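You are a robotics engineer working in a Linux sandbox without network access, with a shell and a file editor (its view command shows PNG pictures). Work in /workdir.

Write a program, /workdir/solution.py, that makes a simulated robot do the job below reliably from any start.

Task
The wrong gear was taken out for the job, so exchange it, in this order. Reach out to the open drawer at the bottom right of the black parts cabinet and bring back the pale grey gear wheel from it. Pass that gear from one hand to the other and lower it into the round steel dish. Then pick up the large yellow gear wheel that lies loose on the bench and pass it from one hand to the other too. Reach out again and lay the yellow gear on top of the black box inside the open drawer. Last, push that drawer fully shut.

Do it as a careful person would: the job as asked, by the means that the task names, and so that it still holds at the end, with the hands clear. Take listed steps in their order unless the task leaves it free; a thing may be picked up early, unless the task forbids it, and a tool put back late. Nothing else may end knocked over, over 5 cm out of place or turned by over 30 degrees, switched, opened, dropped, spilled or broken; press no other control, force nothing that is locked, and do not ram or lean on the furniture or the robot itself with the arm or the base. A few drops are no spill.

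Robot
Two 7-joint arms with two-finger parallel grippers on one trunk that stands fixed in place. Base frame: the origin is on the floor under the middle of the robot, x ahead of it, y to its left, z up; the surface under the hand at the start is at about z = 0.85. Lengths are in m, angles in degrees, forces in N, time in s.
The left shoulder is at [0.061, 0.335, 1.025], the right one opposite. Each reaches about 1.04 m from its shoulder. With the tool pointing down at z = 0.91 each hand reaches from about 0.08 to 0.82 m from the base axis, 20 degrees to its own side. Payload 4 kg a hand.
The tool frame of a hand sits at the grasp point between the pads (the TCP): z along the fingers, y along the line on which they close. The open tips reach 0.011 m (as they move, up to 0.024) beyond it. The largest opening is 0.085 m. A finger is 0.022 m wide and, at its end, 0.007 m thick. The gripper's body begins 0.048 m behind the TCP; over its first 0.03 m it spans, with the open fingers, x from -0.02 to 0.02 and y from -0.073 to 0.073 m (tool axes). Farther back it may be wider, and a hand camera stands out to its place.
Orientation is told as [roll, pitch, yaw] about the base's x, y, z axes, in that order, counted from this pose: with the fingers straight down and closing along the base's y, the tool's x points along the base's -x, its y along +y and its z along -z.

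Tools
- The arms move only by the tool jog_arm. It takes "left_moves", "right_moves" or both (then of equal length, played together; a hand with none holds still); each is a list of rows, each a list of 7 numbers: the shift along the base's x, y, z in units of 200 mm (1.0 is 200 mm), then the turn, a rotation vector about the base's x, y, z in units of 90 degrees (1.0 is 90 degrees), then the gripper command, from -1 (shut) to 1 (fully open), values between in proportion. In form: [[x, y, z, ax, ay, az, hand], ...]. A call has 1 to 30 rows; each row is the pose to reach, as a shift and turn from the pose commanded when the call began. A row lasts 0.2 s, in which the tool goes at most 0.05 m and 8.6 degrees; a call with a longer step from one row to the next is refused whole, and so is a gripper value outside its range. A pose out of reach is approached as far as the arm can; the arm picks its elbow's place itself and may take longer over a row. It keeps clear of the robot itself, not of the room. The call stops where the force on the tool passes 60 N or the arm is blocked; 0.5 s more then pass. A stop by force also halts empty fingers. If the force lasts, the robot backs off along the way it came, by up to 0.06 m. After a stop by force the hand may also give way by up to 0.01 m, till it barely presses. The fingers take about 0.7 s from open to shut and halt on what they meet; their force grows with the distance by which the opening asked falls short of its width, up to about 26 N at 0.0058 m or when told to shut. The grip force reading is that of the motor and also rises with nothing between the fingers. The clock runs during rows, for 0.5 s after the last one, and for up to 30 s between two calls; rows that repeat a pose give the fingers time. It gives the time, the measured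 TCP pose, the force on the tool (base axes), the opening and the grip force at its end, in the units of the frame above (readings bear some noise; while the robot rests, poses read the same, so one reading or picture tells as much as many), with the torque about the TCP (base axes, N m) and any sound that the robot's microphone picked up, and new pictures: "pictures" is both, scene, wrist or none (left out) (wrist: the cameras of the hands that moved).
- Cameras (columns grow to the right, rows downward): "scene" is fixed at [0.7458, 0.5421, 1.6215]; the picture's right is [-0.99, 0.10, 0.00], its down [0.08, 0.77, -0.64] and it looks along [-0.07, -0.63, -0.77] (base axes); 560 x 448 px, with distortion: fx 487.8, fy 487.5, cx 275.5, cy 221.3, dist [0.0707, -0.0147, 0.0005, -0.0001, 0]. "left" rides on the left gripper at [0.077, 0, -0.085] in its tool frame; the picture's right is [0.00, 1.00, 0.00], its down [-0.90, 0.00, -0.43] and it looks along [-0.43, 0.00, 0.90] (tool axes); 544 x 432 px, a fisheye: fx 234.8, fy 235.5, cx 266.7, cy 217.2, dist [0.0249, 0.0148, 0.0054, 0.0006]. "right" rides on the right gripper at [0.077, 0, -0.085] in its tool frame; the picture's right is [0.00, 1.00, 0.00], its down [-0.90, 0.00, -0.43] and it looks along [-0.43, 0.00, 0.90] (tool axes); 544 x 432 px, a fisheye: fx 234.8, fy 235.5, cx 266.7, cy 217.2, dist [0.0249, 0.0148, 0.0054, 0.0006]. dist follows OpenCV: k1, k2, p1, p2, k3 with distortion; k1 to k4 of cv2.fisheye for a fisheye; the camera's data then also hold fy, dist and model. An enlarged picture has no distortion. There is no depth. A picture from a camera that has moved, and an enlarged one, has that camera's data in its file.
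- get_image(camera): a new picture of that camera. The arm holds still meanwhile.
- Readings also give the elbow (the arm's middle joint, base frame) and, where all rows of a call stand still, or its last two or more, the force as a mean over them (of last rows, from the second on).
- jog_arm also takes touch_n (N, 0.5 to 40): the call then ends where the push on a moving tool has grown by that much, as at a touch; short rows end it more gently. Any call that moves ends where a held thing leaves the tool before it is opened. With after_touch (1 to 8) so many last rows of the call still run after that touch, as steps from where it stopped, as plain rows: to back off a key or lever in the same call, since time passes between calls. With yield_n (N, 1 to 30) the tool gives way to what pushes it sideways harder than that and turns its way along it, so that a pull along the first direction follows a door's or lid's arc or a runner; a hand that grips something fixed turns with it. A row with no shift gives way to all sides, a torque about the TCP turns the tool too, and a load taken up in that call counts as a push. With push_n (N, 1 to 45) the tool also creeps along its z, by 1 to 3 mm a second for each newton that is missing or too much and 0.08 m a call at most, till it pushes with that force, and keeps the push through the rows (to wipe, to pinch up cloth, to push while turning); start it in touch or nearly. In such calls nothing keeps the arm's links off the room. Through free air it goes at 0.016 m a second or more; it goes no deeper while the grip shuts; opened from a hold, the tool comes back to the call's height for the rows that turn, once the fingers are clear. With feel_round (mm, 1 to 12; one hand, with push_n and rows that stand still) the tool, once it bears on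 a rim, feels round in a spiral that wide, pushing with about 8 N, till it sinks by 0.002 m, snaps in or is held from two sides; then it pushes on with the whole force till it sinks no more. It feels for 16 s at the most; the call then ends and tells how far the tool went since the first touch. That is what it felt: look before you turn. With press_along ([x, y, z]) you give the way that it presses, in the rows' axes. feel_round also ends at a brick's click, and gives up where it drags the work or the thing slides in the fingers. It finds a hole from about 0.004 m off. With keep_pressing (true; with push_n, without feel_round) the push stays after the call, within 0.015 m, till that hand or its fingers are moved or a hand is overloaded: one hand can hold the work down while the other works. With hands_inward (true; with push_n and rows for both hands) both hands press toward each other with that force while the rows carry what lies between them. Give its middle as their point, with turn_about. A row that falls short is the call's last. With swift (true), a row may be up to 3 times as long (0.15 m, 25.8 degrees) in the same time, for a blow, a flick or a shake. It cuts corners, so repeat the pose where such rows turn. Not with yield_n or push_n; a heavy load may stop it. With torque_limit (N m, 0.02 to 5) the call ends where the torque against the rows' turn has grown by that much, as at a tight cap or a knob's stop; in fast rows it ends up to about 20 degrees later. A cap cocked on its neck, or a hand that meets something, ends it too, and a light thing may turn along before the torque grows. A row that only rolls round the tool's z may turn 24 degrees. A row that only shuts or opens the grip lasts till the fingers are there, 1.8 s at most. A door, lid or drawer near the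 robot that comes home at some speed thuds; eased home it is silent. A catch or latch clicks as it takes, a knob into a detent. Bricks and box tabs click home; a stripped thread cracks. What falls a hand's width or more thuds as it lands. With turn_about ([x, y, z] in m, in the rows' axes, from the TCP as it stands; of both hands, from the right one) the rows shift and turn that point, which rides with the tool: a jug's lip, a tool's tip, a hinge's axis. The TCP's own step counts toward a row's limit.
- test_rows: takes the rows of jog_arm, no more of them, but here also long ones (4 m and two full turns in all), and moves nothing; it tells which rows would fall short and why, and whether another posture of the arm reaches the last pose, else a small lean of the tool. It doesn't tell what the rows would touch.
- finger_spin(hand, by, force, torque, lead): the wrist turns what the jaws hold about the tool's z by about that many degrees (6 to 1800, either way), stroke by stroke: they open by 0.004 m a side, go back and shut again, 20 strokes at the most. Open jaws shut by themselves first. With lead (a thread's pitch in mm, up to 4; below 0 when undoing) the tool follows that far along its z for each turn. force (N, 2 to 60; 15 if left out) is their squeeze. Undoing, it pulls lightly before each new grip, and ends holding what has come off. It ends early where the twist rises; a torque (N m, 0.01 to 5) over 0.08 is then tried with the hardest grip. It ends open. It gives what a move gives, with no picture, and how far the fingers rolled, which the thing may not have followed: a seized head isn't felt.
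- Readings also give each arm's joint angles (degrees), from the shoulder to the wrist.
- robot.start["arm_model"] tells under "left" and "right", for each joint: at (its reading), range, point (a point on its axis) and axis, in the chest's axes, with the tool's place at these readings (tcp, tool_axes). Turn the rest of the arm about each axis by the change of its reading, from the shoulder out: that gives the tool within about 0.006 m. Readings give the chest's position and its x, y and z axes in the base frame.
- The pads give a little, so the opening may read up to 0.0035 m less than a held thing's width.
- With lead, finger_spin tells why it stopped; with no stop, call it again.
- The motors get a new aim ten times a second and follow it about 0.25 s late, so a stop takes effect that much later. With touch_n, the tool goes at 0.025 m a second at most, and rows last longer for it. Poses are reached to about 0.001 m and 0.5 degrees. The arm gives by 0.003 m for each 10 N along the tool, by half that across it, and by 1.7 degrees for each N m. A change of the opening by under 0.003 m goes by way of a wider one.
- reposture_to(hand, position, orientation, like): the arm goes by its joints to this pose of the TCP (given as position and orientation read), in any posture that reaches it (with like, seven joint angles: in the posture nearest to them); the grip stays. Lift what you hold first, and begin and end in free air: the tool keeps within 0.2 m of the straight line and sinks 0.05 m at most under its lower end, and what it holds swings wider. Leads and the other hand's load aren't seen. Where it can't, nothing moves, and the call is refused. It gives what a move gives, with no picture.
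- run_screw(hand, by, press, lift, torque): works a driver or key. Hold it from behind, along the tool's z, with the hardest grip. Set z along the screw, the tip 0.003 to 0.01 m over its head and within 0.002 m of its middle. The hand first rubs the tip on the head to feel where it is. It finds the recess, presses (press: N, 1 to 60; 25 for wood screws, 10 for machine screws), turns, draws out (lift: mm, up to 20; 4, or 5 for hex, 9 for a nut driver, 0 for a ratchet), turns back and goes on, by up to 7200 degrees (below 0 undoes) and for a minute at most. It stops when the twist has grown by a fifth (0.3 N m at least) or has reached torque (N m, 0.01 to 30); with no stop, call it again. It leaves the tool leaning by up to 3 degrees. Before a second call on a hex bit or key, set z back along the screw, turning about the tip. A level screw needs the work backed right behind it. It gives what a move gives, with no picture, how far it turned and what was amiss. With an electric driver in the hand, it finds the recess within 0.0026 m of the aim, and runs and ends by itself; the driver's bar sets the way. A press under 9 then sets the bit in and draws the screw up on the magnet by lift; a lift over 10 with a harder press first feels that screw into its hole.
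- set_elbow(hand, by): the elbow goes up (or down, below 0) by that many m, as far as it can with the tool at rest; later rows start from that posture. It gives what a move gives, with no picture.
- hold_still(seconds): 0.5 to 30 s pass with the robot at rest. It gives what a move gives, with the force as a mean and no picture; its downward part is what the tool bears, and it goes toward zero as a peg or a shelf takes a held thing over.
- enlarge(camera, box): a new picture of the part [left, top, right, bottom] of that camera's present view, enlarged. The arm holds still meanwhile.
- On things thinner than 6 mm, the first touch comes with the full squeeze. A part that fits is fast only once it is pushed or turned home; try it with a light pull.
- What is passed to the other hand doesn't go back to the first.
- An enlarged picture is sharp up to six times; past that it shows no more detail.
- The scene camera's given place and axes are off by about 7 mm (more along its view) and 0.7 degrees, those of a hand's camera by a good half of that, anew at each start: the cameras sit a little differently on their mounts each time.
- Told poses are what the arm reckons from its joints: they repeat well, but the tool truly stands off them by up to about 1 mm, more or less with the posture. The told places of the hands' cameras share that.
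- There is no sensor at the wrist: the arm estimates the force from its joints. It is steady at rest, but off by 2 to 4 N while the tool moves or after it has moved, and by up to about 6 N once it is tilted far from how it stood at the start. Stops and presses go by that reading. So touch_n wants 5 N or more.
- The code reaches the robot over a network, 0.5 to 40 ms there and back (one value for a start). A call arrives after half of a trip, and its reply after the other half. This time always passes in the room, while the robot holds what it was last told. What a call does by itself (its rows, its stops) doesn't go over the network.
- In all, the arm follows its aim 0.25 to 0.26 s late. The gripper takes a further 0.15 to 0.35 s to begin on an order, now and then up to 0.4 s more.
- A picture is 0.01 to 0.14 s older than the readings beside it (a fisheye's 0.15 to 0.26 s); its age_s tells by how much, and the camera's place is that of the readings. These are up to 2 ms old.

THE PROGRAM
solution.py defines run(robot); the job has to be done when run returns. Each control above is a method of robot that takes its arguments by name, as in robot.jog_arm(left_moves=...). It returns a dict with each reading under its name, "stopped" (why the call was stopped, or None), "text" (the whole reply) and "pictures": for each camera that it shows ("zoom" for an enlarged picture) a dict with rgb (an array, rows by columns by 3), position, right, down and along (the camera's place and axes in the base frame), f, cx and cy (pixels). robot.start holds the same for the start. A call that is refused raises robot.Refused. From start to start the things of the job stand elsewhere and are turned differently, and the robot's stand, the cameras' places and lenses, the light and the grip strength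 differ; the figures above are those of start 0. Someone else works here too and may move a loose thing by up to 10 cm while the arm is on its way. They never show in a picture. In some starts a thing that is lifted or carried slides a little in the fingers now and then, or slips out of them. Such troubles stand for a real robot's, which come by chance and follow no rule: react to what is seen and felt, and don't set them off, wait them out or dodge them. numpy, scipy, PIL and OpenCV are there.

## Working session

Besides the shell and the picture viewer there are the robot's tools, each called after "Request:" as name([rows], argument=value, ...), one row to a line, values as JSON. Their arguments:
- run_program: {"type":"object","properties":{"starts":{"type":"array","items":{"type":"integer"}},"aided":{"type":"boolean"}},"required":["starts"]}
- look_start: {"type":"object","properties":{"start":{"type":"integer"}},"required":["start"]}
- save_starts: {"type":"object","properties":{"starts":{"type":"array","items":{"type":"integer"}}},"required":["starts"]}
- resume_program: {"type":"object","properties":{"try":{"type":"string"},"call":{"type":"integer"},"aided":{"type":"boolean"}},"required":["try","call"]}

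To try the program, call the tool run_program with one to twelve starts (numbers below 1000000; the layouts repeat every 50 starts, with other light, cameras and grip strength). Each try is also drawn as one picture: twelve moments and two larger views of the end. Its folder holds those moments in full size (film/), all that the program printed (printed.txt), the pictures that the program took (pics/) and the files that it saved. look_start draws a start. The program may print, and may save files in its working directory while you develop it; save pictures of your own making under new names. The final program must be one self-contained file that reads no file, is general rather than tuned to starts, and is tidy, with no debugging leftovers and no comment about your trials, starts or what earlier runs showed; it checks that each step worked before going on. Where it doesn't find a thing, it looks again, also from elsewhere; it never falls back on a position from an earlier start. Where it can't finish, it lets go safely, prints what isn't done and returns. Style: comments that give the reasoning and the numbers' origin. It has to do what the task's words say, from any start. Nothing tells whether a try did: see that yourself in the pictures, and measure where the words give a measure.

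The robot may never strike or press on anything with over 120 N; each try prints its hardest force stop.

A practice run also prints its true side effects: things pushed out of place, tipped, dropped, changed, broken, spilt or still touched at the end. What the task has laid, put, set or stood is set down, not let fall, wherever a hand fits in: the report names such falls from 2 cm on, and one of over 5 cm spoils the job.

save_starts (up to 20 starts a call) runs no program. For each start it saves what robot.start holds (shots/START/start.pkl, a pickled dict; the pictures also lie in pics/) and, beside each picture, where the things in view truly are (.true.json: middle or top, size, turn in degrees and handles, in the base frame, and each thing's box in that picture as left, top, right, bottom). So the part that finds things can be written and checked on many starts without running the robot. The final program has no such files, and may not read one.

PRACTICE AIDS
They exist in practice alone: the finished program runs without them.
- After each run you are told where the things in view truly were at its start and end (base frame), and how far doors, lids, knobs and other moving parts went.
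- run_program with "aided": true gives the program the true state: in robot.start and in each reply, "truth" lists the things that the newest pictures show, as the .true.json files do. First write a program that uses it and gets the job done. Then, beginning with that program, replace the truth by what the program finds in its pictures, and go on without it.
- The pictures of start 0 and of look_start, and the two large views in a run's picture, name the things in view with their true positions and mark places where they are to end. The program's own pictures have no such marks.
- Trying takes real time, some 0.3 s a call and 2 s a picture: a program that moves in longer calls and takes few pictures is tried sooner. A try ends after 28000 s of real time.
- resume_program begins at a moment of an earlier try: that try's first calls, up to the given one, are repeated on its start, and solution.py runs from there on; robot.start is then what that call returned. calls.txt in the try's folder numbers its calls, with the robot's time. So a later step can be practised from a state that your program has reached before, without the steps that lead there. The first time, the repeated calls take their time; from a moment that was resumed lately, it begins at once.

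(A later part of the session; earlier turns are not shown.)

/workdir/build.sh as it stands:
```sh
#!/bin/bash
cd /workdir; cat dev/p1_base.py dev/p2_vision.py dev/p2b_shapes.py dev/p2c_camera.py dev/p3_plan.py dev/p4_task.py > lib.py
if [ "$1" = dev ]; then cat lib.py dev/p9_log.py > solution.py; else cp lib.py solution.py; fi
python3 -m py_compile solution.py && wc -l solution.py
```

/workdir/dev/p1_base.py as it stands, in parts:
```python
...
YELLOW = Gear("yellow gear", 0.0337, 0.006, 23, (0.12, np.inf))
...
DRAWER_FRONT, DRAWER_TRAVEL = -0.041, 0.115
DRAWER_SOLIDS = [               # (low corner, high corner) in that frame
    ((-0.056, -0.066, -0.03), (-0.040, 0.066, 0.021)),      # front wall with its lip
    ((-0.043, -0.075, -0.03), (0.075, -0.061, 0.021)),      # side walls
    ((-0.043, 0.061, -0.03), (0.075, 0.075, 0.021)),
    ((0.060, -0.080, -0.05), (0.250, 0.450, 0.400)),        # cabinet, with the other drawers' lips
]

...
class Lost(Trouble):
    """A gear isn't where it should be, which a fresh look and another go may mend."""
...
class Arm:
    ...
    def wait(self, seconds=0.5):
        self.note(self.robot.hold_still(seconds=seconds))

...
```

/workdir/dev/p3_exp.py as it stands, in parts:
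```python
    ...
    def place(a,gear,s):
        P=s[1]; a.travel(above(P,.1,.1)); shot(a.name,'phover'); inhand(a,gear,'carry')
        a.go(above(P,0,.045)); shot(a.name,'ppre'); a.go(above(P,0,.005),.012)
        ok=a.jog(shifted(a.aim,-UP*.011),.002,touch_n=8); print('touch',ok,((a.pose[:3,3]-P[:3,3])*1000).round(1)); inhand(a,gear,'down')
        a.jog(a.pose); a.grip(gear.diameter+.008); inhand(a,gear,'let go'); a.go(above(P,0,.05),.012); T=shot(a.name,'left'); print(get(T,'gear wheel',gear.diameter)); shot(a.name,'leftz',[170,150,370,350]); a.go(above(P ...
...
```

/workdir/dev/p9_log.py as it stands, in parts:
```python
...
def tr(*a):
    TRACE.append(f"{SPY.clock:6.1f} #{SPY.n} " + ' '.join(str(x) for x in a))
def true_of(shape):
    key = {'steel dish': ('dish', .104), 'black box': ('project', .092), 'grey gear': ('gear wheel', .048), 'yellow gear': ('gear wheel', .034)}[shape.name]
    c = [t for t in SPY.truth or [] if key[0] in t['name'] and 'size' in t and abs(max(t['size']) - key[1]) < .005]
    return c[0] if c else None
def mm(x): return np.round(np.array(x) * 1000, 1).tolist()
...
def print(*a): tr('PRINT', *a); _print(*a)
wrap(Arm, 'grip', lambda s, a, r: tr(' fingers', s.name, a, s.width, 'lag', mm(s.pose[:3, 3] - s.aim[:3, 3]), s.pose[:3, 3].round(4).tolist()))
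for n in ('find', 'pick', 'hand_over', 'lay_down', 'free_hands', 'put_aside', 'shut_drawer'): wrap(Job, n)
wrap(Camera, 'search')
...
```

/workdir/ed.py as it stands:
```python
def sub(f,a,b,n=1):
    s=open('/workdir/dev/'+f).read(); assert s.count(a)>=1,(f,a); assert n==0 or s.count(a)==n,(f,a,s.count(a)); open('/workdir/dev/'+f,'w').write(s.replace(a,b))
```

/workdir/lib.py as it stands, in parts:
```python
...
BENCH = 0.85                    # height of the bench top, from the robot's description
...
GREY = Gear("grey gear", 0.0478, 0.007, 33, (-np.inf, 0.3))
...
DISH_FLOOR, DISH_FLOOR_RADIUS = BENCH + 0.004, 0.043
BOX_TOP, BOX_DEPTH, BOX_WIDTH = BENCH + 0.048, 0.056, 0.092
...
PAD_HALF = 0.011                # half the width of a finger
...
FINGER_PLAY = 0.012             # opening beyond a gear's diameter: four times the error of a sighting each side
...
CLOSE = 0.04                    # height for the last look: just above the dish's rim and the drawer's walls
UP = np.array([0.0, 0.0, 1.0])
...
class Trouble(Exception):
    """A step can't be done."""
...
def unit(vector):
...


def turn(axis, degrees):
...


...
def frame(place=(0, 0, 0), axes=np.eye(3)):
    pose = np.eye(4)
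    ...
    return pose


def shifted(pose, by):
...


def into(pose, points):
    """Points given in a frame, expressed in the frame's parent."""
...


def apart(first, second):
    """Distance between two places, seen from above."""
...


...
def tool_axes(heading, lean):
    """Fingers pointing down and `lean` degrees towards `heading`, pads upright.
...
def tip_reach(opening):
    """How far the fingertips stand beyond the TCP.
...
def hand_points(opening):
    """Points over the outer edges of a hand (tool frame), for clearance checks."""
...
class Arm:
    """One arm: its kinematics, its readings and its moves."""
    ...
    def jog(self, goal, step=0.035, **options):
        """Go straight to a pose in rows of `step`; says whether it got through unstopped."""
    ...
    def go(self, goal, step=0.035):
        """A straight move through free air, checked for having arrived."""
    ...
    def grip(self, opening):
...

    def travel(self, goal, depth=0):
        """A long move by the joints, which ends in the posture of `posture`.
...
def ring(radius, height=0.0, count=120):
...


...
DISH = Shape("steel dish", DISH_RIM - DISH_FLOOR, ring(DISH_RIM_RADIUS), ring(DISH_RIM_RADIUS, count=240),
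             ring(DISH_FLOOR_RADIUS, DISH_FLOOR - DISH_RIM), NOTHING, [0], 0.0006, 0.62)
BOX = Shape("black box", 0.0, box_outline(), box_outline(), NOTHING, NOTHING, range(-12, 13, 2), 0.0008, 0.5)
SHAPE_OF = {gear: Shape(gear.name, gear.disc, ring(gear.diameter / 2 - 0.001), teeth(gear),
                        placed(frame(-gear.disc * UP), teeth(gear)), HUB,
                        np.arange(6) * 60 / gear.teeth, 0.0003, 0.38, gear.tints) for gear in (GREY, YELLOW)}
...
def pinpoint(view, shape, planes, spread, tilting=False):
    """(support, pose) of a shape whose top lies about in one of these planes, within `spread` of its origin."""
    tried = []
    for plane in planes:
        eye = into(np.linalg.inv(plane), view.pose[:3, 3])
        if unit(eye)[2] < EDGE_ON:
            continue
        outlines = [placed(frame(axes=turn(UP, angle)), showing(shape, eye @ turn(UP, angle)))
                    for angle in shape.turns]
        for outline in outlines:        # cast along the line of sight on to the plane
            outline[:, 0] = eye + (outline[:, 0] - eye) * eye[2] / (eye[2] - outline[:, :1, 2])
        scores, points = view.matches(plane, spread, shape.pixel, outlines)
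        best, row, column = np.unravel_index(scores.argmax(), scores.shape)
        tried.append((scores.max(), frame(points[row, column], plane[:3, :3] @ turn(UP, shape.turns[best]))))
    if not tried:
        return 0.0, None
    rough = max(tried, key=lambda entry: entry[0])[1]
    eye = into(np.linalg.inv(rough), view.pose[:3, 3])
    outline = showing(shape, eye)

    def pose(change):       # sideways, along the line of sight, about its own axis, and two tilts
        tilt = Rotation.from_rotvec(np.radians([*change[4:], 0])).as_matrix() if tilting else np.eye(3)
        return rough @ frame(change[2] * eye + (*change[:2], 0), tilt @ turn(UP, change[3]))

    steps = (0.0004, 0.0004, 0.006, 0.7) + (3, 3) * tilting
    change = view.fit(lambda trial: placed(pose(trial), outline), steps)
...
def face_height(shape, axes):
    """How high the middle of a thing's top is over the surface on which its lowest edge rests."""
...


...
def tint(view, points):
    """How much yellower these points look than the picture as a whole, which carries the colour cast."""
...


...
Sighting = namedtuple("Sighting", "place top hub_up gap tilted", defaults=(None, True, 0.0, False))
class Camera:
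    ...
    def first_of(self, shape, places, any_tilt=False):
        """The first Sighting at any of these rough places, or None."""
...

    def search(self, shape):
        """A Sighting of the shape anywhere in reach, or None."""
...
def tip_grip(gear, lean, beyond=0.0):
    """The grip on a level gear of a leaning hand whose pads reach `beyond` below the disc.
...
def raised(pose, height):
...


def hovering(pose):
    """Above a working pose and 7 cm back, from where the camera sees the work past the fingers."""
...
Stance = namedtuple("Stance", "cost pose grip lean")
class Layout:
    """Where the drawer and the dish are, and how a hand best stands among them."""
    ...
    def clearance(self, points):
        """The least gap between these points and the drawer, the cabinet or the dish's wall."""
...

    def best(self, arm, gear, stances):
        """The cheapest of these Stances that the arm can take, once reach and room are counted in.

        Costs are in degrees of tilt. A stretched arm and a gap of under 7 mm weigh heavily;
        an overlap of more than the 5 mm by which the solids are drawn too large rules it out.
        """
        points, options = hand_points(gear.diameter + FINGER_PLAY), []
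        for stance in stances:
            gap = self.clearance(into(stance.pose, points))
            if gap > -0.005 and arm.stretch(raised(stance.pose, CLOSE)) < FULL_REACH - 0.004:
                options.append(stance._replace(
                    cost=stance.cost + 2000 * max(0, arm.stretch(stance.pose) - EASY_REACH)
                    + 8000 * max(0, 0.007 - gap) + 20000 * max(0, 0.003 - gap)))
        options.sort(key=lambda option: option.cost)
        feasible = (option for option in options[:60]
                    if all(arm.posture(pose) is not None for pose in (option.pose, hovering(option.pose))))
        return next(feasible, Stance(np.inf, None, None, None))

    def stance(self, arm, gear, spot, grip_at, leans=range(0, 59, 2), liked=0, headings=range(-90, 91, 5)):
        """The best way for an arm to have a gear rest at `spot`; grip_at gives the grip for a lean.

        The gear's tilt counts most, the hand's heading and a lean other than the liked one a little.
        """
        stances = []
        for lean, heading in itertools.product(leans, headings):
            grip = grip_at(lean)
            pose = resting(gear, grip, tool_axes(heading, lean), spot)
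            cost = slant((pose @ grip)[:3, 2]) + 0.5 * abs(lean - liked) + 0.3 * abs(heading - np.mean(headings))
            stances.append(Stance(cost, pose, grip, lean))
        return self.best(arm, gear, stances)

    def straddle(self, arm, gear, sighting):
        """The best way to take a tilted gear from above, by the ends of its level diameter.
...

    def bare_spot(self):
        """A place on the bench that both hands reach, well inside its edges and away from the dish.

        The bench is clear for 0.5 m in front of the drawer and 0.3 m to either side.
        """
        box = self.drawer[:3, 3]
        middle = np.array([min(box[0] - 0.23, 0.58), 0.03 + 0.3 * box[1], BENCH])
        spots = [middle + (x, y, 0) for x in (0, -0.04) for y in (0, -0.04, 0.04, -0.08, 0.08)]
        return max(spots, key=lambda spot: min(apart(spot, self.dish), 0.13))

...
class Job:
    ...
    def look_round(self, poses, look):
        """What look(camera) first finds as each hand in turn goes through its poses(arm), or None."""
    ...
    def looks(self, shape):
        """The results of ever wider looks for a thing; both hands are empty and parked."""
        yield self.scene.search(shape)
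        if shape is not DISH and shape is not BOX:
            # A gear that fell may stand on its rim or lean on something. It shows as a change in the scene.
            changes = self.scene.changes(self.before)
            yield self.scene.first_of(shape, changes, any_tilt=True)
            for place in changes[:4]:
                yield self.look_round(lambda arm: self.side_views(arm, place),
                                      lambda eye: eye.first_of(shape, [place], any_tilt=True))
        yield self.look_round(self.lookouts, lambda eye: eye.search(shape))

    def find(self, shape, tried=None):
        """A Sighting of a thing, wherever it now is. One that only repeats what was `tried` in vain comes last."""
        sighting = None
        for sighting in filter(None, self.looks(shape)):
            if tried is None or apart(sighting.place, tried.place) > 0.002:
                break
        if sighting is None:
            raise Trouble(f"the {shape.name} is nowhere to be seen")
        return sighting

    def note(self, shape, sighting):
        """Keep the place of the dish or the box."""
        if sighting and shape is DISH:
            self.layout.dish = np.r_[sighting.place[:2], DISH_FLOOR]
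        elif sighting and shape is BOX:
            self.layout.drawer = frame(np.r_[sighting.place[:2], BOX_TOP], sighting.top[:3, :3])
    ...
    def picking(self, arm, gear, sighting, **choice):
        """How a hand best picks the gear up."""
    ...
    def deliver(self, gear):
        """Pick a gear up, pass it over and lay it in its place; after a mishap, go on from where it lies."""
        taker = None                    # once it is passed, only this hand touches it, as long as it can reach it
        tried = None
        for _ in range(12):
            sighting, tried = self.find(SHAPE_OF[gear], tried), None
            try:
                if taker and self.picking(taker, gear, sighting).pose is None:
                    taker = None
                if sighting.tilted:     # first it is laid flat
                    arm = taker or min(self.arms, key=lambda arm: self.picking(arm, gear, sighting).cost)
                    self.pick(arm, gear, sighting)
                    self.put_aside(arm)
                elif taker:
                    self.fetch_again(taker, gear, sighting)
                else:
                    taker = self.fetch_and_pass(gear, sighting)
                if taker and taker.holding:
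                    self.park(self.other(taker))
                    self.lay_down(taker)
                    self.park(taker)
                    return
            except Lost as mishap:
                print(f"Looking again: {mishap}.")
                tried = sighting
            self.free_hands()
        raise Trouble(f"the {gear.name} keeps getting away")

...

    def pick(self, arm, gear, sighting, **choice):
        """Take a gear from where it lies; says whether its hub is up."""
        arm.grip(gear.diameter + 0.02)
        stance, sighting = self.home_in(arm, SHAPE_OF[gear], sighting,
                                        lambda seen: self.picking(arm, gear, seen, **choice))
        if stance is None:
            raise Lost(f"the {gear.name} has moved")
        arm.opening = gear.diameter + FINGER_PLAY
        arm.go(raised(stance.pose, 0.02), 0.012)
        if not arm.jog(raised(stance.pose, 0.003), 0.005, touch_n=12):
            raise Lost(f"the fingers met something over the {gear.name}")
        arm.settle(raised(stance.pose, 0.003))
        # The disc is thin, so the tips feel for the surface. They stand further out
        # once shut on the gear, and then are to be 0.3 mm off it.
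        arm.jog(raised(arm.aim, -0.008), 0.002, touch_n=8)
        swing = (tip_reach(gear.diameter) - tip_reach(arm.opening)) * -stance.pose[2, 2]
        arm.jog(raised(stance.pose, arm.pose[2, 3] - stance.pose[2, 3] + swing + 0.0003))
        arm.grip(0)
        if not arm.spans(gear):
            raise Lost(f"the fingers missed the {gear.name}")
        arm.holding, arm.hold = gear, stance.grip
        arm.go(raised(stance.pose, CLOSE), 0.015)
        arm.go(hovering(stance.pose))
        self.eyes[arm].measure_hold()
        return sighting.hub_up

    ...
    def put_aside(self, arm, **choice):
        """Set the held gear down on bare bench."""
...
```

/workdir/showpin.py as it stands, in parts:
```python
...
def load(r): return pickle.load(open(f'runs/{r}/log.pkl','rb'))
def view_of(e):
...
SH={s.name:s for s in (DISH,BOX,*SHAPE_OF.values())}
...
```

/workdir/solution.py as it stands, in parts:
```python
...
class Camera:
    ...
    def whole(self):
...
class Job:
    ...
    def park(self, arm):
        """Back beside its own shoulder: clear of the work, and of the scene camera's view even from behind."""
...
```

View /workdir/a.png

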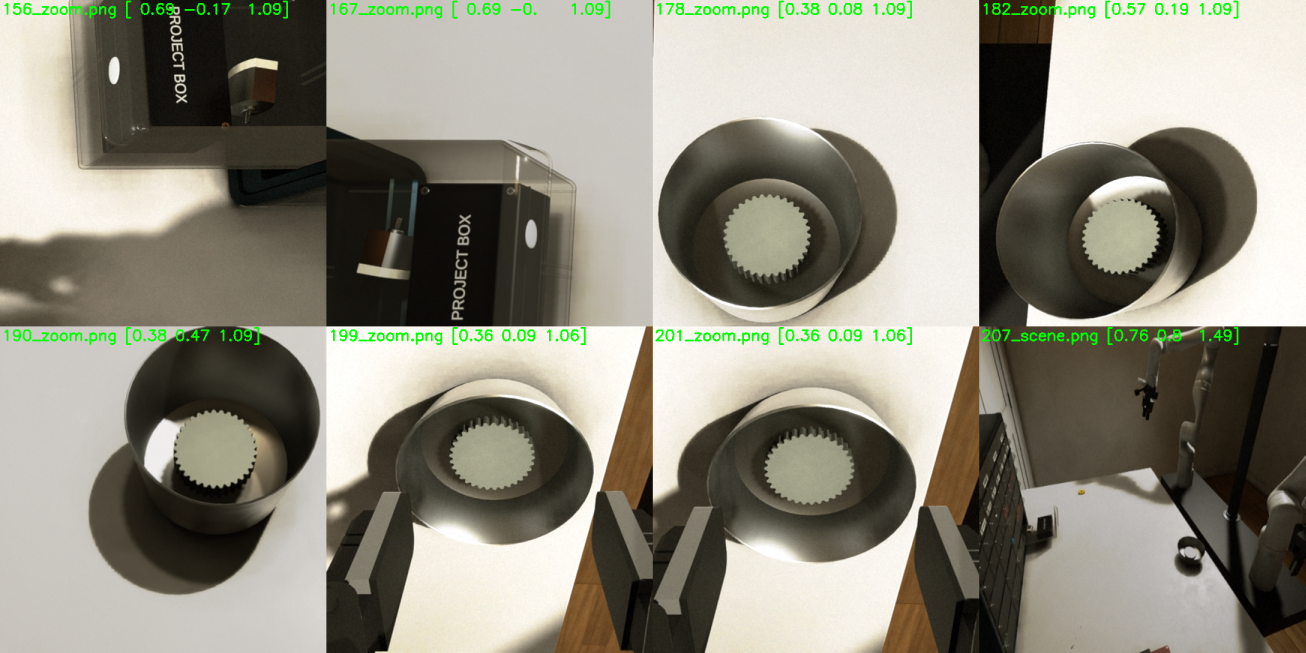

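```bash
cd /workdir && ls runs | tr '\n' ' ' | cut -c1-2500; echo; for r in runs/0{17,18,19,20,21,22,23,24}_*; do [ -f $r/trace.txt ] && grep -B2 "slipped\|fell as" $r/trace.txt | grep -v PRINT | grep -v "^--" | tail -n 20 | cut -c1-110 | sed "s|^|${r#runs/} |" | awk 'NR%2==0'; done | head -50
```

```text
002_start1 004_start2 004_start22 005_start2 006_start3 007_start3 008_start0 008_start17 009_start11 009_start20 009_start25 009_start28 010_start1 010_start17 011_start1 011_start17 012_start0 012_start13 012_start4 012_start8 013_start8 014_start2 014_start4 014_start5 014_start8 015_start0 015_start13 016_start0 017_start0 018_start53 018_start56 018_start57 018_start59 018_start60 018_start61 018_start62 018_start64 018_start65 018_start66 018_start68 018_start69 019_start56 019_start60 019_start68 020_start60 020_start61 020_start62 021_start61 021_start62 021_start63 022_start56 022_start60 022_start70 022_start71 022_start72 022_start73 022_start74 022_start75 022_start76 022_start77 022_start78 022_start79 023_start105 023_start108 023_start113 023_start50 023_start51 023_start52 023_start54 023_start55 023_start58 023_start67 023_start68 023_start78 024_start104 024_start106 024_start109 024_start113 024_start117 024_start54 025_start30 025_start31 025_start32 025_start33 025_start34 025_start35 025_start36 025_start37 025_start38 025_start39 

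018_start59  208.6 #123 stopped reposture_to stopped (left hand): the held thing left the tool; the commanded pose is now 
018_start68  118.8 #64 stopped reposture_to stopped (right hand): the held thing left the tool; the commanded pose is now 
019_start56  330.9 #212 stopped reposture_to stopped (left hand): the held thing left the tool; the commanded pose is now 
019_start68  102.5 #59 stopped reposture_to stopped (right hand): the held thing left the tool; the commanded pose is now 
019_start68  253.3 #155 stopped reposture_to stopped (right hand): the held thing left the tool; the commanded pose is now
021_start62  121.0 #82 stopped reposture_to stopped (left hand): the held thing left the tool; the commanded pose is now t
022_start56  241.0 #141  grip right moved [0.6, -0.0, 0.9] [2.4, 4.2] w 0.0335 err [-0.6, -0.4, -0.7]
022_start56  282.0 #164 stopped jog_arm stopped in row 3 (right hand): the held thing left the tool; the commanded pose is
022_start77  126.2 #85 stopped reposture_to stopped (left hand): the held thing left the tool; the commanded pose is now t
023_start51  212.6 #124 stopped reposture_to stopped (right hand): the held thing left the tool; the commanded pose is now
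023_start52  204.0 #121  fingers right (0,) 0.0336 lag [-0.3, 0.3, 0.3] [0.5773, -0.098, 0.8736]
023_start52  288.1 #171 stopped reposture_to stopped (left hand): the held thing left the tool; the commanded pose is now 
023_start54   99.6 #56 stopped reposture_to stopped (right hand): the held thing left the tool; the commanded pose is now 
023_start67  229.9 #152  fingers right (0.0557,) 0.0555 lag [0.2, -0.2, 0.3] [0.2502, -0.5602, 1.0603]
```

```bash
cd /workdir && cat > t17.py <<'E'
from dv import *
from showpin import view_of,SH
rows=[]
for f in sorted(glob.glob('runs/02[0-4]_*/log.pkl')):
    for k,e in enumerate(pickle.load(open(f,'rb'))):
        if 'gear' not in e['shape'] or e['tilting'] or e['pose'][2,3]<1.35: continue
        v=view_of(e); sh=SH[e['shape']]
        t=e['truth']
        err=np.linalg.norm(e['found'][:2,3]-t['centre'][:2]) if t else 9
        d=np.linalg.norm(e['found'][:3,3]-e['pose'][:3,3])
        rows.append((e['shape'][:4],err<.05,round(d,2),round(e['support'],2),round(tint(v,into(e['found'],.65*sh.rough[:,0])),2),round(e['focal'][0]/d/1000,2),f[5:-8],k))
for s in ('yell','grey'):
    for ok in (True,False):
        r=[x for x in rows if x[0]==s and x[1]==ok]
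        r.sort(key=lambda x:x[3],reverse=not ok)
        print(s,ok,len(r))
        for x in r[:9]: print('   ',*x[2:])
E
python3 t17.py
```

```text
yell True 92
    0.96 -0.02 0.03 3.01 021_start61 116
    0.88 -0.01 0.43 3.36 020_start60 43
    0.96 -0.01 0.03 3.01 021_start61 128
    0.96 0.0 0.02 3.03 021_start61 74
    0.96 0.0 0.03 3.01 021_start61 151
    0.87 0.01 0.51 3.4 020_start60 59
    0.96 0.01 0.02 3.02 021_start61 72
    0.96 0.01 0.02 3.03 021_start61 172
    0.95 0.02 0.02 3.04 021_start61 97
yell False 204
    0.85 0.27 0.08 3.02 023_start54 137
    0.85 0.27 0.06 3.03 023_start54 228
    0.85 0.27 0.06 3.02 023_start54 289
    0.85 0.27 0.06 3.02 023_start54 489
    0.85 0.26 0.06 3.02 023_start54 136
    0.85 0.26 0.06 3.02 023_start54 346
    0.86 0.26 0.06 3.01 023_start54 397
    0.85 0.26 0.08 3.03 023_start54 510
    0.85 0.26 0.06 3.02 023_start54 511
grey True 69
    0.98 0.05 0.03 2.95 021_start61 31
    0.82 0.07 0.02 3.31 020_start60 13
    1.11 0.13 0.01 2.9 021_start63 17
    1.13 0.15 0.09 2.86 021_start63 12
    0.85 0.17 0.02 3.44 020_start60 12
    0.93 0.18 0.06 3.13 020_start61 10
    1.0 0.19 0.07 2.9 020_start61 11
    0.93 0.2 0.06 3.13 021_start61 10
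    0.98 0.23 0.07 2.96 021_start61 11
grey False 65
    0.88 0.25 0.65 3.23 023_start78 5
    0.85 0.23 0.63 3.38 022_start78 22
    1.35 0.17 0.02 2.16 020_start61 19
    1.11 0.17 0.46 2.39 020_start62 28
    1.33 0.16 -0.0 2.23 020_start60 11
    1.11 0.16 0.55 2.37 021_start62 20
    0.88 0.15 0.32 3.08 020_start60 9
    1.22 0.14 0.01 2.43 020_start60 16
    0.88 0.14 0.37 3.08 020_start60 26
```

```bash
cd /workdir && cat > t17.py <<'E'
from dv import *
from showpin import view_of,SH
rows=[]
for f in sorted(glob.glob('runs/01[89]_*/log.pkl')+glob.glob('runs/02[2-4]_*/log.pkl')):
    for k,e in enumerate(pickle.load(open(f,'rb'))):
        if 'gear' not in e['shape'] or e['tilting'] or e['pose'][2,3]<1.35: continue
        v=view_of(e); sh=SH[e['shape']]
        t=e['truth']
        err=np.linalg.norm(e['found'][:2,3]-t['centre'][:2]) if t else 9
        d=np.linalg.norm(e['found'][:3,3]-e['pose'][:3,3])
        tn=tint(v,into(e['found'],.65*sh.rough[:,0]))
        if not sh.tints[0]<tn<sh.tints[1]: continue
        rows.append((e['shape'][:4],err<.05,round(d,2),round(e['support'],2),round(tn,2),round(e['focal'][0]/d/1000,2),round(e['found'][2,3],3),f[5:-8],k))
for s in ('yell','grey'):
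    for ok in (True,False):
        r=[x for x in rows if x[0]==s and x[1]==ok]
        r.sort(key=lambda x:x[3],reverse=not ok)
        print(s,ok,len(r))
        for x in r[:10]: print('   ',*x[2:])
r=np.array([x[2:6] for x in rows if x[0]=='yell' and x[1] and x[3]>.2],float)
for lo in np.arange(.7,1.4,.1):
    q=r[(r[:,0]>=lo)&(r[:,0]<lo+.1)]
    if len(q): print(round(lo,1),len(q),'support min/med',q[:,1].min(),np.median(q[:,1]),'tint min',q[:,2].min())
E
python3 t17.py
```

```text
yell True 75
    1.35 0.31 0.46 1.9 0.852 023_start54 129
    1.35 0.32 0.46 1.9 0.853 023_start54 20
    1.35 0.32 0.46 1.9 0.852 023_start54 21
    1.35 0.32 0.46 1.9 0.852 023_start54 67
    1.35 0.32 0.46 1.9 0.852 023_start54 68
    1.35 0.32 0.46 1.9 0.852 023_start54 128
    1.35 0.32 0.46 1.9 0.852 023_start54 185
    1.35 0.32 0.46 1.9 0.852 023_start54 186
    1.35 0.32 0.46 1.9 0.851 023_start54 219
    1.35 0.32 0.46 1.9 0.852 023_start54 220
yell False 3
    1.35 0.2 0.15 1.89 0.87 023_start54 483
    1.3 0.13 0.12 1.96 0.888 023_start54 133
    1.26 0.12 0.15 2.04 0.91 023_start54 72
grey True 109
    0.91 0.03 -0.03 3.4 0.865 018_start66 0
    0.91 0.04 -0.02 3.4 0.865 018_start66 4
    1.01 0.05 0.04 3.3 0.844 018_start68 19
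    0.88 0.07 0.01 3.35 0.839 019_start60 27
    0.86 0.07 0.01 3.42 0.85 019_start60 117
    0.81 0.08 0.03 3.35 0.902 019_start60 58
    0.86 0.08 0.01 3.43 0.853 019_start60 72
    0.87 0.08 0.01 3.36 0.84 019_start60 87
    0.87 0.08 0.01 3.36 0.841 019_start60 102
    0.86 0.09 0.01 3.43 0.853 019_start60 42
grey False 152
    1.21 0.23 -0.02 2.46 0.859 018_start60 11
    6.96 0.22 0.13 0.42 -2.605 018_start60 3
    1.51 0.21 0.02 1.96 0.825 019_start60 140
    1.5 0.2 0.02 1.98 0.829 019_start60 125
    1.42 0.19 0.11 2.08 0.603 018_start60 2
    4.17 0.19 0.12 0.71 -1.08 018_start60 19
    1.05 0.19 -0.02 2.83 0.866 019_start60 47
    1.07 0.19 -0.01 2.78 0.858 019_start60 136
    1.33 0.16 -0.0 2.23 0.926 019_start60 11
    1.33 0.16 -0.01 2.22 0.924 019_start60 26
0.7 2 support min/med 0.83 0.84 tint min 0.79
0.8 15 support min/med 0.74 0.85 tint min 0.47
0.9 8 support min/med 0.71 0.82 tint min 0.44
1.0 5 support min/med 0.67 0.69 tint min 0.42
1.1 8 support min/med 0.54 0.625 tint min 0.35
1.2 2 support min/med 0.52 0.5549999999999999 tint min 0.46
1.3 27 support min/med 0.31 0.32 tint min 0.46
```

```bash
cd /workdir; for r in runs/025_*; do echo $r $(stat -c %y $r/film.png | cut -c12-19) $(stat -c %y $r/pics/000_scene.png | cut -c12-19); done; cat dev/f_turn.py; cat ed.py; python3 - <<'E'
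import json
for t in json.load(open('/workdir/shots/0/pics/000_scene.true.json')) if __import__('os').path.exists('/workdir/shots/0/pics/000_scene.true.json') else []:
    if isinstance(t,dict) and any(k in t['name'] for k in ('drawer','box','gear','motor','cabinet')): print(t)
E
ls shots | head -30 | tr '\n' ' '; ls shots/$(ls shots | head -1)/pics
```

```text
runs/025_start30 00:00:00 00:00:00
runs/025_start31 00:00:00 00:00:00
runs/025_start32 00:00:00 00:00:00
runs/025_start33 00:00:00 00:00:00
runs/025_start34 00:00:00 00:00:00
runs/025_start35 00:00:00 00:00:00
runs/025_start36 00:00:00 00:00:00
runs/025_start37 00:00:00 00:00:00
runs/025_start38 00:00:00 00:00:00
runs/025_start39 00:00:00 00:00:00

# dev: the yellow gear gets dropped hub down after its pass; the grey one is skipped
_ho = Job.hand_over
def hand_over(self, giver, flip):
    if giver.holding is not YELLOW: return _ho(self, giver, flip)
    taker = _ho(self, giver, True)
    self.park(giver)
    st = self.layout.stance(taker, YELLOW, self.layout.bare_spot() + (0.02, -0.05, 0), lambda lean: taker.hold)
    taker.travel(hovering(st.pose)); taker.go(raised(st.pose, DROP)); taker.holding = None; taker.grip(0.06)
    return taker
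Job.hand_over = hand_over
DROP = 0.012
_dl = Job.deliver
Job.deliver = lambda self, gear: None if gear is GREY and SKIP else _dl(self, gear)
SKIP = False
def sub(f,a,b,n=1):
    s=open('/workdir/dev/'+f).read(); assert s.count(a)>=1,(f,a); assert n==0 or s.count(a)==n,(f,a,s.count(a)); open('/workdir/dev/'+f,'w').write(s.replace(a,b))
0 1 10 11 12 13 14 15 16 17 18 19 2 20 21 22 23 24 25 26 27 28 29 3 4 5 6 7 8 9 000_left.json
000_left.png
000_left.true.json
000_right.json
000_right.png
000_right.true.json
000_scene.json
000_scene.png
000_scene.true.json
```

```bash
cd /workdir && python3 - <<'E'
import json
d=json.load(open('/workdir/shots/0/pics/000_scene.true.json'))
print(type(d), list(d)[:5] if isinstance(d,dict) else len(d))
L=d if isinstance(d,list) else [v for v in d.values() if isinstance(v,list)][0]
for t in L:
    if any(k in t['name'] for k in ('drawer','box','gear','motor','cabinet','dish')): print({k:v for k,v in t.items() if k!='box'})
E
```

```text
<class 'dict'> ['time_s', 'things']
{'name': 'large gear wheel', 'centre': [0.923, 0.019, 0.903], 'size': [0.048, 0.048, 0.011], 'yaw': -90.0, 'tilt': 0, 'foot_top_z': [0.898, 0.909]}
{'name': 'parts dish', 'centre': [0.76, 0.13, 0.867], 'size': [0.104, 0.101, 0.035], 'yaw': -121.0, 'tilt': 0, 'foot_top_z': [0.85, 0.885]}
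{'name': 'large gear wheel', 'centre': [0.81, -0.076, 0.855], 'size': [0.034, 0.034, 0.01], 'yaw': -84.0, 'tilt': 0, 'foot_top_z': [0.85, 0.86]}
{'name': 'project box', 'centre': [0.927, 0.021, 0.886], 'size': [0.092, 0.056, 0.024], 'yaw': -90.0, 'tilt': 0, 'foot_top_z': [0.874, 0.898]}
{'name': 'bottom-row far-right drawer', 'centre': [0.953, 0.021, 0.889], 'handles': [[0.876, 0.021, 0.916]], 'moves': 'slides', 'axis': [-1.0, 0.0, 0.0], 'now': 0.115, 'shut_open': [0.0, 0.118]}
```

```bash
cd /workdir && cp -r dev dev_025 && cp lib.py good_025.py && python3 - <<'E'
from ed import sub
sub('p4_task.py','''        yield self.scene.search(shape)
        if shape is not DISH and shape is not BOX:
''','''        yield self.scene.search(shape)
        yield self.look_round(self.lookouts, lambda eye: eye.search(shape))
        if shape is not DISH and shape is not BOX:
''')
sub('p4_task.py','''                                      lambda eye: eye.first_of(shape, [place], any_tilt=True))
        yield self.look_round(self.lookouts, lambda eye: eye.search(shape))

    def find(self, shape, tried=None):
        """A Sighting of a thing, wherever it now is. One that only repeats what was `tried` in vain comes last."""
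        sighting = None
        for sighting in filter(None, self.looks(shape)):
            if tried is None or apart(sighting.place, tried.place) > 0.002:
                break
        if sighting is None:
            raise Trouble(f"the {shape.name} is nowhere to be seen")
        return sighting
''','''                                      lambda eye: eye.first_of(shape, [place], any_tilt=True))

    def find(self, shape, tried=()):
        """A Sighting of a thing, wherever it now is. One that repeats those `tried` in vain comes last."""
        repeats = []
        for sighting in filter(None, self.looks(shape)):
            scatter = 0.015 if sighting.tilted else 0.002
            count = sum(old.tilted == sighting.tilted and apart(old.place, sighting.place) < scatter for old in tried)
            if count == 0:
                return sighting
            repeats.append((count, sighting))
        if not repeats:
            raise Trouble(f"the {shape.name} is nowhere to be seen")
        count, sighting = min(repeats, key=lambda repeat: repeat[0])
        if count > 2:
            raise Trouble(f"the {shape.name} can't be got from where it lies")
        return sighting
''')
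sub('p4_task.py','''        tried = None
        for _ in range(12):
            sighting, tried = self.find(SHAPE_OF[gear], tried), None
            try:
                if taker and self.picking(taker, gear, sighting).pose is None:
                    taker = None
                if sighting.tilted:     # first it is laid flat
                    arm = taker or min(self.arms, key=lambda arm: self.picking(arm, gear, sighting).cost)
                    self.pick(arm, gear, sighting)
                    self.put_aside(arm)
                elif taker:
''','''        tried = []
        for _ in range(12):
            sighting = self.find(SHAPE_OF[gear], tried)
            costs = {arm: self.picking(arm, gear, sighting).cost for arm in self.arms}
            arm = taker if taker and costs[taker] < np.inf else min(costs, key=costs.get)
            if costs[arm] < np.inf and arm is not taker:
                taker = None
            try:
                if costs[arm] == np.inf:
                    tried.append(sighting)
                    self.drag_clear(gear, sighting)
                elif sighting.tilted:   # first it is laid flat
                    self.pick(arm, gear, sighting)
                    self.put_aside(arm)
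                elif taker:
''')
sub('p4_task.py','''                tried = sighting
''','''                tried.append(sighting)
''')
sub('p4_task.py','''    def pick(self, arm, gear, sighting, **choice):
''','''    def drag_clear(self, gear, sighting):
        """Draw a gear that is too hemmed in for a grip into the open, with the shut fingertips resting on it."""
        way = self.layout.way_out(sighting.top[:3, 3])
        arm, stance = min(((arm, self.layout.touching(arm, gear, sighting, way)) for arm in self.arms),
                          key=lambda option: option[1].cost)
        if stance.pose is None:
            print(f"Neither hand gets at the {gear.name}.")
            return
        arm.grip(0)
        arm.travel(hovering(stance.pose))
        arm.go(raised(stance.pose, CLOSE))
        arm.jog(raised(stance.pose, -0.002), 0.003, touch_n=6)
        arm.jog(shifted(arm.aim, way), 0.004, touch_n=15)
        arm.go(raised(arm.pose, CLOSE), 0.015)

    def pick(self, arm, gear, sighting, **choice):
''')
sub('p3_plan.py','''    def best(self, arm, gear, stances):
''','''    def best(self, arm, opening, stances):
''')
sub('p3_plan.py','hand_points(gear.diameter + FINGER_PLAY), []','hand_points(opening), []')
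sub('p3_plan.py','self.best(arm, gear, stances)','self.best(arm, gear.diameter + FINGER_PLAY, stances)',2)
sub('p3_plan.py','''    def bare_spot(self):
''','''    def way_out(self, place):
        """The level shift, of 6 cm at most, that best takes a thing away from the walls and towards bare bench."""
        ways = [turn(UP, heading) @ (length, 0, 0) for heading in range(0, 360, 15) for length in (0.02, 0.04, 0.06)]
        now = self.clearance(place[None])

        def merit(way):
            squeeze = now - self.clearance(np.linspace(place, place + way, 25))
            return self.clearance((place + way)[None]) - 0.5 * apart(place + way, self.bare_spot()) - 20 * squeeze

        return max(ways, key=merit)

    def touching(self, arm, gear, sighting, way):
        """The best way to set the shut fingertips on a gear: at its top, or on the side that leads along `way`."""
        rim = into(sighting.top, ring(gear.diameter / 2 - 0.004)[:, 0])
        spot, tips = rim[np.argmax(rim @ (UP + 0.2 * unit(way)))], hand_points(0)
        stances = []
        for lean, heading in itertools.product((0, 20, 35, 50), range(-180, 180, 15)):
            axes = tool_axes(heading, lean)
            edge = (-PAD_HALF if lean else 0, 0, tip_reach(0))      # the lowest part of the tips
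            pose = frame(spot - axes @ edge, axes)
            if self.clearance(into(shifted(pose, way), tips)) > 0.003:
                stances.append(Stance(0.3 * lean + 0.1 * abs(heading), pose, None, lean))
        return self.best(arm, 0, stances)

    def bare_spot(self):
''')
E
sed -i "s/for n in ('find', 'pick',/for n in ('find', 'drag_clear', 'pick',/" dev/p9_log.py
./build.sh dev && cat > t18.py <<'E'
from dv import *
class R: pass
r=R(); r.start=pickle.load(open('shots/0/start.pkl','rb'))
arms=[Arm(r,n,dict(r.start)) for n in ('right','left')]
L=Layout(); L.drawer=frame([.777,-.029,BOX_TOP]); L.dish=np.array([.45,.2,DISH_FLOOR])
def up(c,h,tilt=90,g=GREY):
    ax=turn(UP,h)@turn([0,1,0],tilt); top=frame(np.r_[c,BENCH+face_height(SHAPE_OF[g],ax)],ax)
    return Sighting(np.r_[c,BENCH],top,False,0.,tilt>11)
for name,s in dict(s30=up([.788,.0495],90),right=up([.788,-.108],-90),front=up([.725,-.03],180),frontlean=up([.715,-.03],180,60),
   cab=up([.83,.15],180),cabflat=up([.815,.15],0,0),corner=up([.815,.065],0,0),under=up([.735,-.03],0,0),sideunder=up([.78,.04],0,0),
   dishout=up([.45,.145],-90,70),dishin=up([.45,.225],-90,55),dishflat=up([.45,.132],0,0)).items():
    t=time.time()
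    if s.tilted: c=[L.straddle(a,GREY,s).cost for a in arms]
    else: c=[L.stance(a,GREY,s.place,lambda lean:tip_grip(GREY,lean,0)).cost for a in arms]
    w=L.way_out(s.top[:3,3]); st=[L.touching(a,GREY,s,w) for a in arms]
    print(name,np.round(c),'way',w.round(3),[(round(x.cost),x.lean,round(np.degrees(np.arctan2(x.pose[0,1],-x.pose[1,1])))) if x.pose is not None else None for x in st],round(time.time()-t,1))
E
python3 t18.py
```

```text
1389 solution.py
s30 [inf inf] way [-0.03   0.052  0.   ] [(253, 35, 0), (253, 35, 0)] 0.2
right [inf inf] way [-0.03  -0.052  0.   ] [(238, 35, 0), (268, 50, 0)] 0.2
front [inf inf] way [-0.06  0.    0.  ] [(234, 20, 0), (234, 20, 0)] 0.2
frontlean [inf inf] way [-0.06  0.    0.  ] [(233, 20, 0), (233, 20, 0)] 0.2
cab [inf inf] way [-0.058 -0.016  0.   ] [None, None] 0.2
cabflat [26. 21.] way [-0.058 -0.016  0.   ] [(15, 50, 0), (10, 35, 0)] 0.6
corner [288. 288.] way [-0.042  0.042  0.   ] [(145, 50, -15), (18, 50, -30)] 0.6
under [34. 58.] way [-0.06  0.    0.  ] [None, None] 0.6
sideunder [61. 55.] way [-0.03   0.052  0.   ] [(271, 50, -30), (237, 50, -30)] 0.6
dishout [118. 118.] way [ 0.03  -0.052  0.   ] [(0, 0, 0), (0, 0, 0)] 0.2
dishin [146. 116.] way [-0.   -0.02  0.  ] [(6, 20, 0), (0, 0, 0)] 0.2
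dishflat [19. 19.] way [ 0.03  -0.052  0.   ] [(0, 0, 0), (0, 0, 0)] 0.6
```

```bash
cd /workdir && python3 - <<'E'
from ed import sub
sub('p1_base.py','''DRAWER_SOLIDS = [               # (low corner, high corner) in that frame
    ((-0.056, -0.066, -0.03), (-0.040, 0.066, 0.021)),      # front wall with its lip
    ((-0.043, -0.075, -0.03), (0.075, -0.061, 0.021)),      # side walls
    ((-0.043, 0.061, -0.03), (0.075, 0.075, 0.021)),
    ((0.060, -0.080, -0.05), (0.250, 0.450, 0.400)),        # cabinet, with the other drawers' lips
''','''DRAWER_SOLIDS = [               # (low corner, high corner) in that frame; no hand goes under them
    ((-0.056, -0.066, -0.06), (-0.040, 0.066, 0.021)),      # front wall with its lip
    ((-0.043, -0.075, -0.06), (0.075, -0.061, 0.021)),      # side walls
    ((-0.043, 0.061, -0.06), (0.075, 0.075, 0.021)),
    ((0.060, -0.080, -0.06), (0.250, 0.450, 0.400)),        # cabinet, with the other drawers' lips
''')
E
cat > dev/f_drop.py <<'E'

# dev: gears are let fall near the drawer, to practise the recovery
import random
_pk = Job.pick; DROPS = {GREY.name: 3, YELLOW.name: 2}
def pick(self, arm, gear, sighting, **choice):
    r = _pk(self, arm, gear, sighting, **choice)
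    if DROPS[gear.name] and not sighting.tilted:
        DROPS[gear.name] -= 1
        rnd = random.Random(str((self.layout.dish.round(2), DROPS)))
        st = self.layout.stance(arm, gear, self.layout.drawer[:3, 3], lambda lean: arm.hold)
        if st.pose is not None:
            pose = shifted(hovering(st.pose), (rnd.uniform(-0.01, 0.03), rnd.uniform(-0.03, 0.03), 0))
            arm.travel(pose)
            arm.holding = None; arm.grip(gear.diameter + 0.01); arm.wait(2)
            self.park(arm); self.scene.whole()
            t = true_of(SHAPE_OF[gear])
            tr('DROPPED', gear.name, 'from', mm(into(np.linalg.inv(self.layout.drawer), into(pose, arm.hold[:3, 3]))), 'to', t and (mm(into(np.linalg.inv(self.layout.drawer), t['centre'])), t['tilt']))
            raise Lost('dropped')
    return r
Job.pick = pick
E
./build.sh dev && cat dev/f_drop.py >> solution.py && python3 t18.py
```

```text
1389 solution.py
s30 [inf inf] way [-0.03   0.052  0.   ] [(253, 35, 0), (253, 35, 0)] 0.2
right [inf inf] way [-0.03  -0.052  0.   ] [(238, 35, 0), (268, 50, 0)] 0.2
front [inf inf] way [-0.06  0.    0.  ] [(234, 20, 0), (234, 20, 0)] 0.2
frontlean [inf inf] way [-0.06  0.    0.  ] [(233, 20, 0), (233, 20, 0)] 0.2
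cab [inf inf] way [-0.058 -0.016  0.   ] [None, None] 0.2
cabflat [26. 21.] way [-0.058 -0.016  0.   ] [(15, 50, 0), (10, 35, 0)] 0.6
corner [inf inf] way [-0.042  0.042  0.   ] [(145, 50, -15), (18, 50, -30)] 0.6
under [34. 58.] way [0.039 0.01  0.   ] [None, None] 0.6
sideunder [61. 55.] way [-0.03   0.052  0.   ] [(271, 50, -30), (237, 50, -30)] 0.6
dishout [118. 118.] way [ 0.03  -0.052  0.   ] [(0, 0, 0), (0, 0, 0)] 0.2
dishin [146. 116.] way [-0.   -0.02  0.  ] [(6, 20, 0), (0, 0, 0)] 0.2
dishflat [19. 19.] way [ 0.03  -0.052  0.   ] [(0, 0, 0), (0, 0, 0)] 0.6
```

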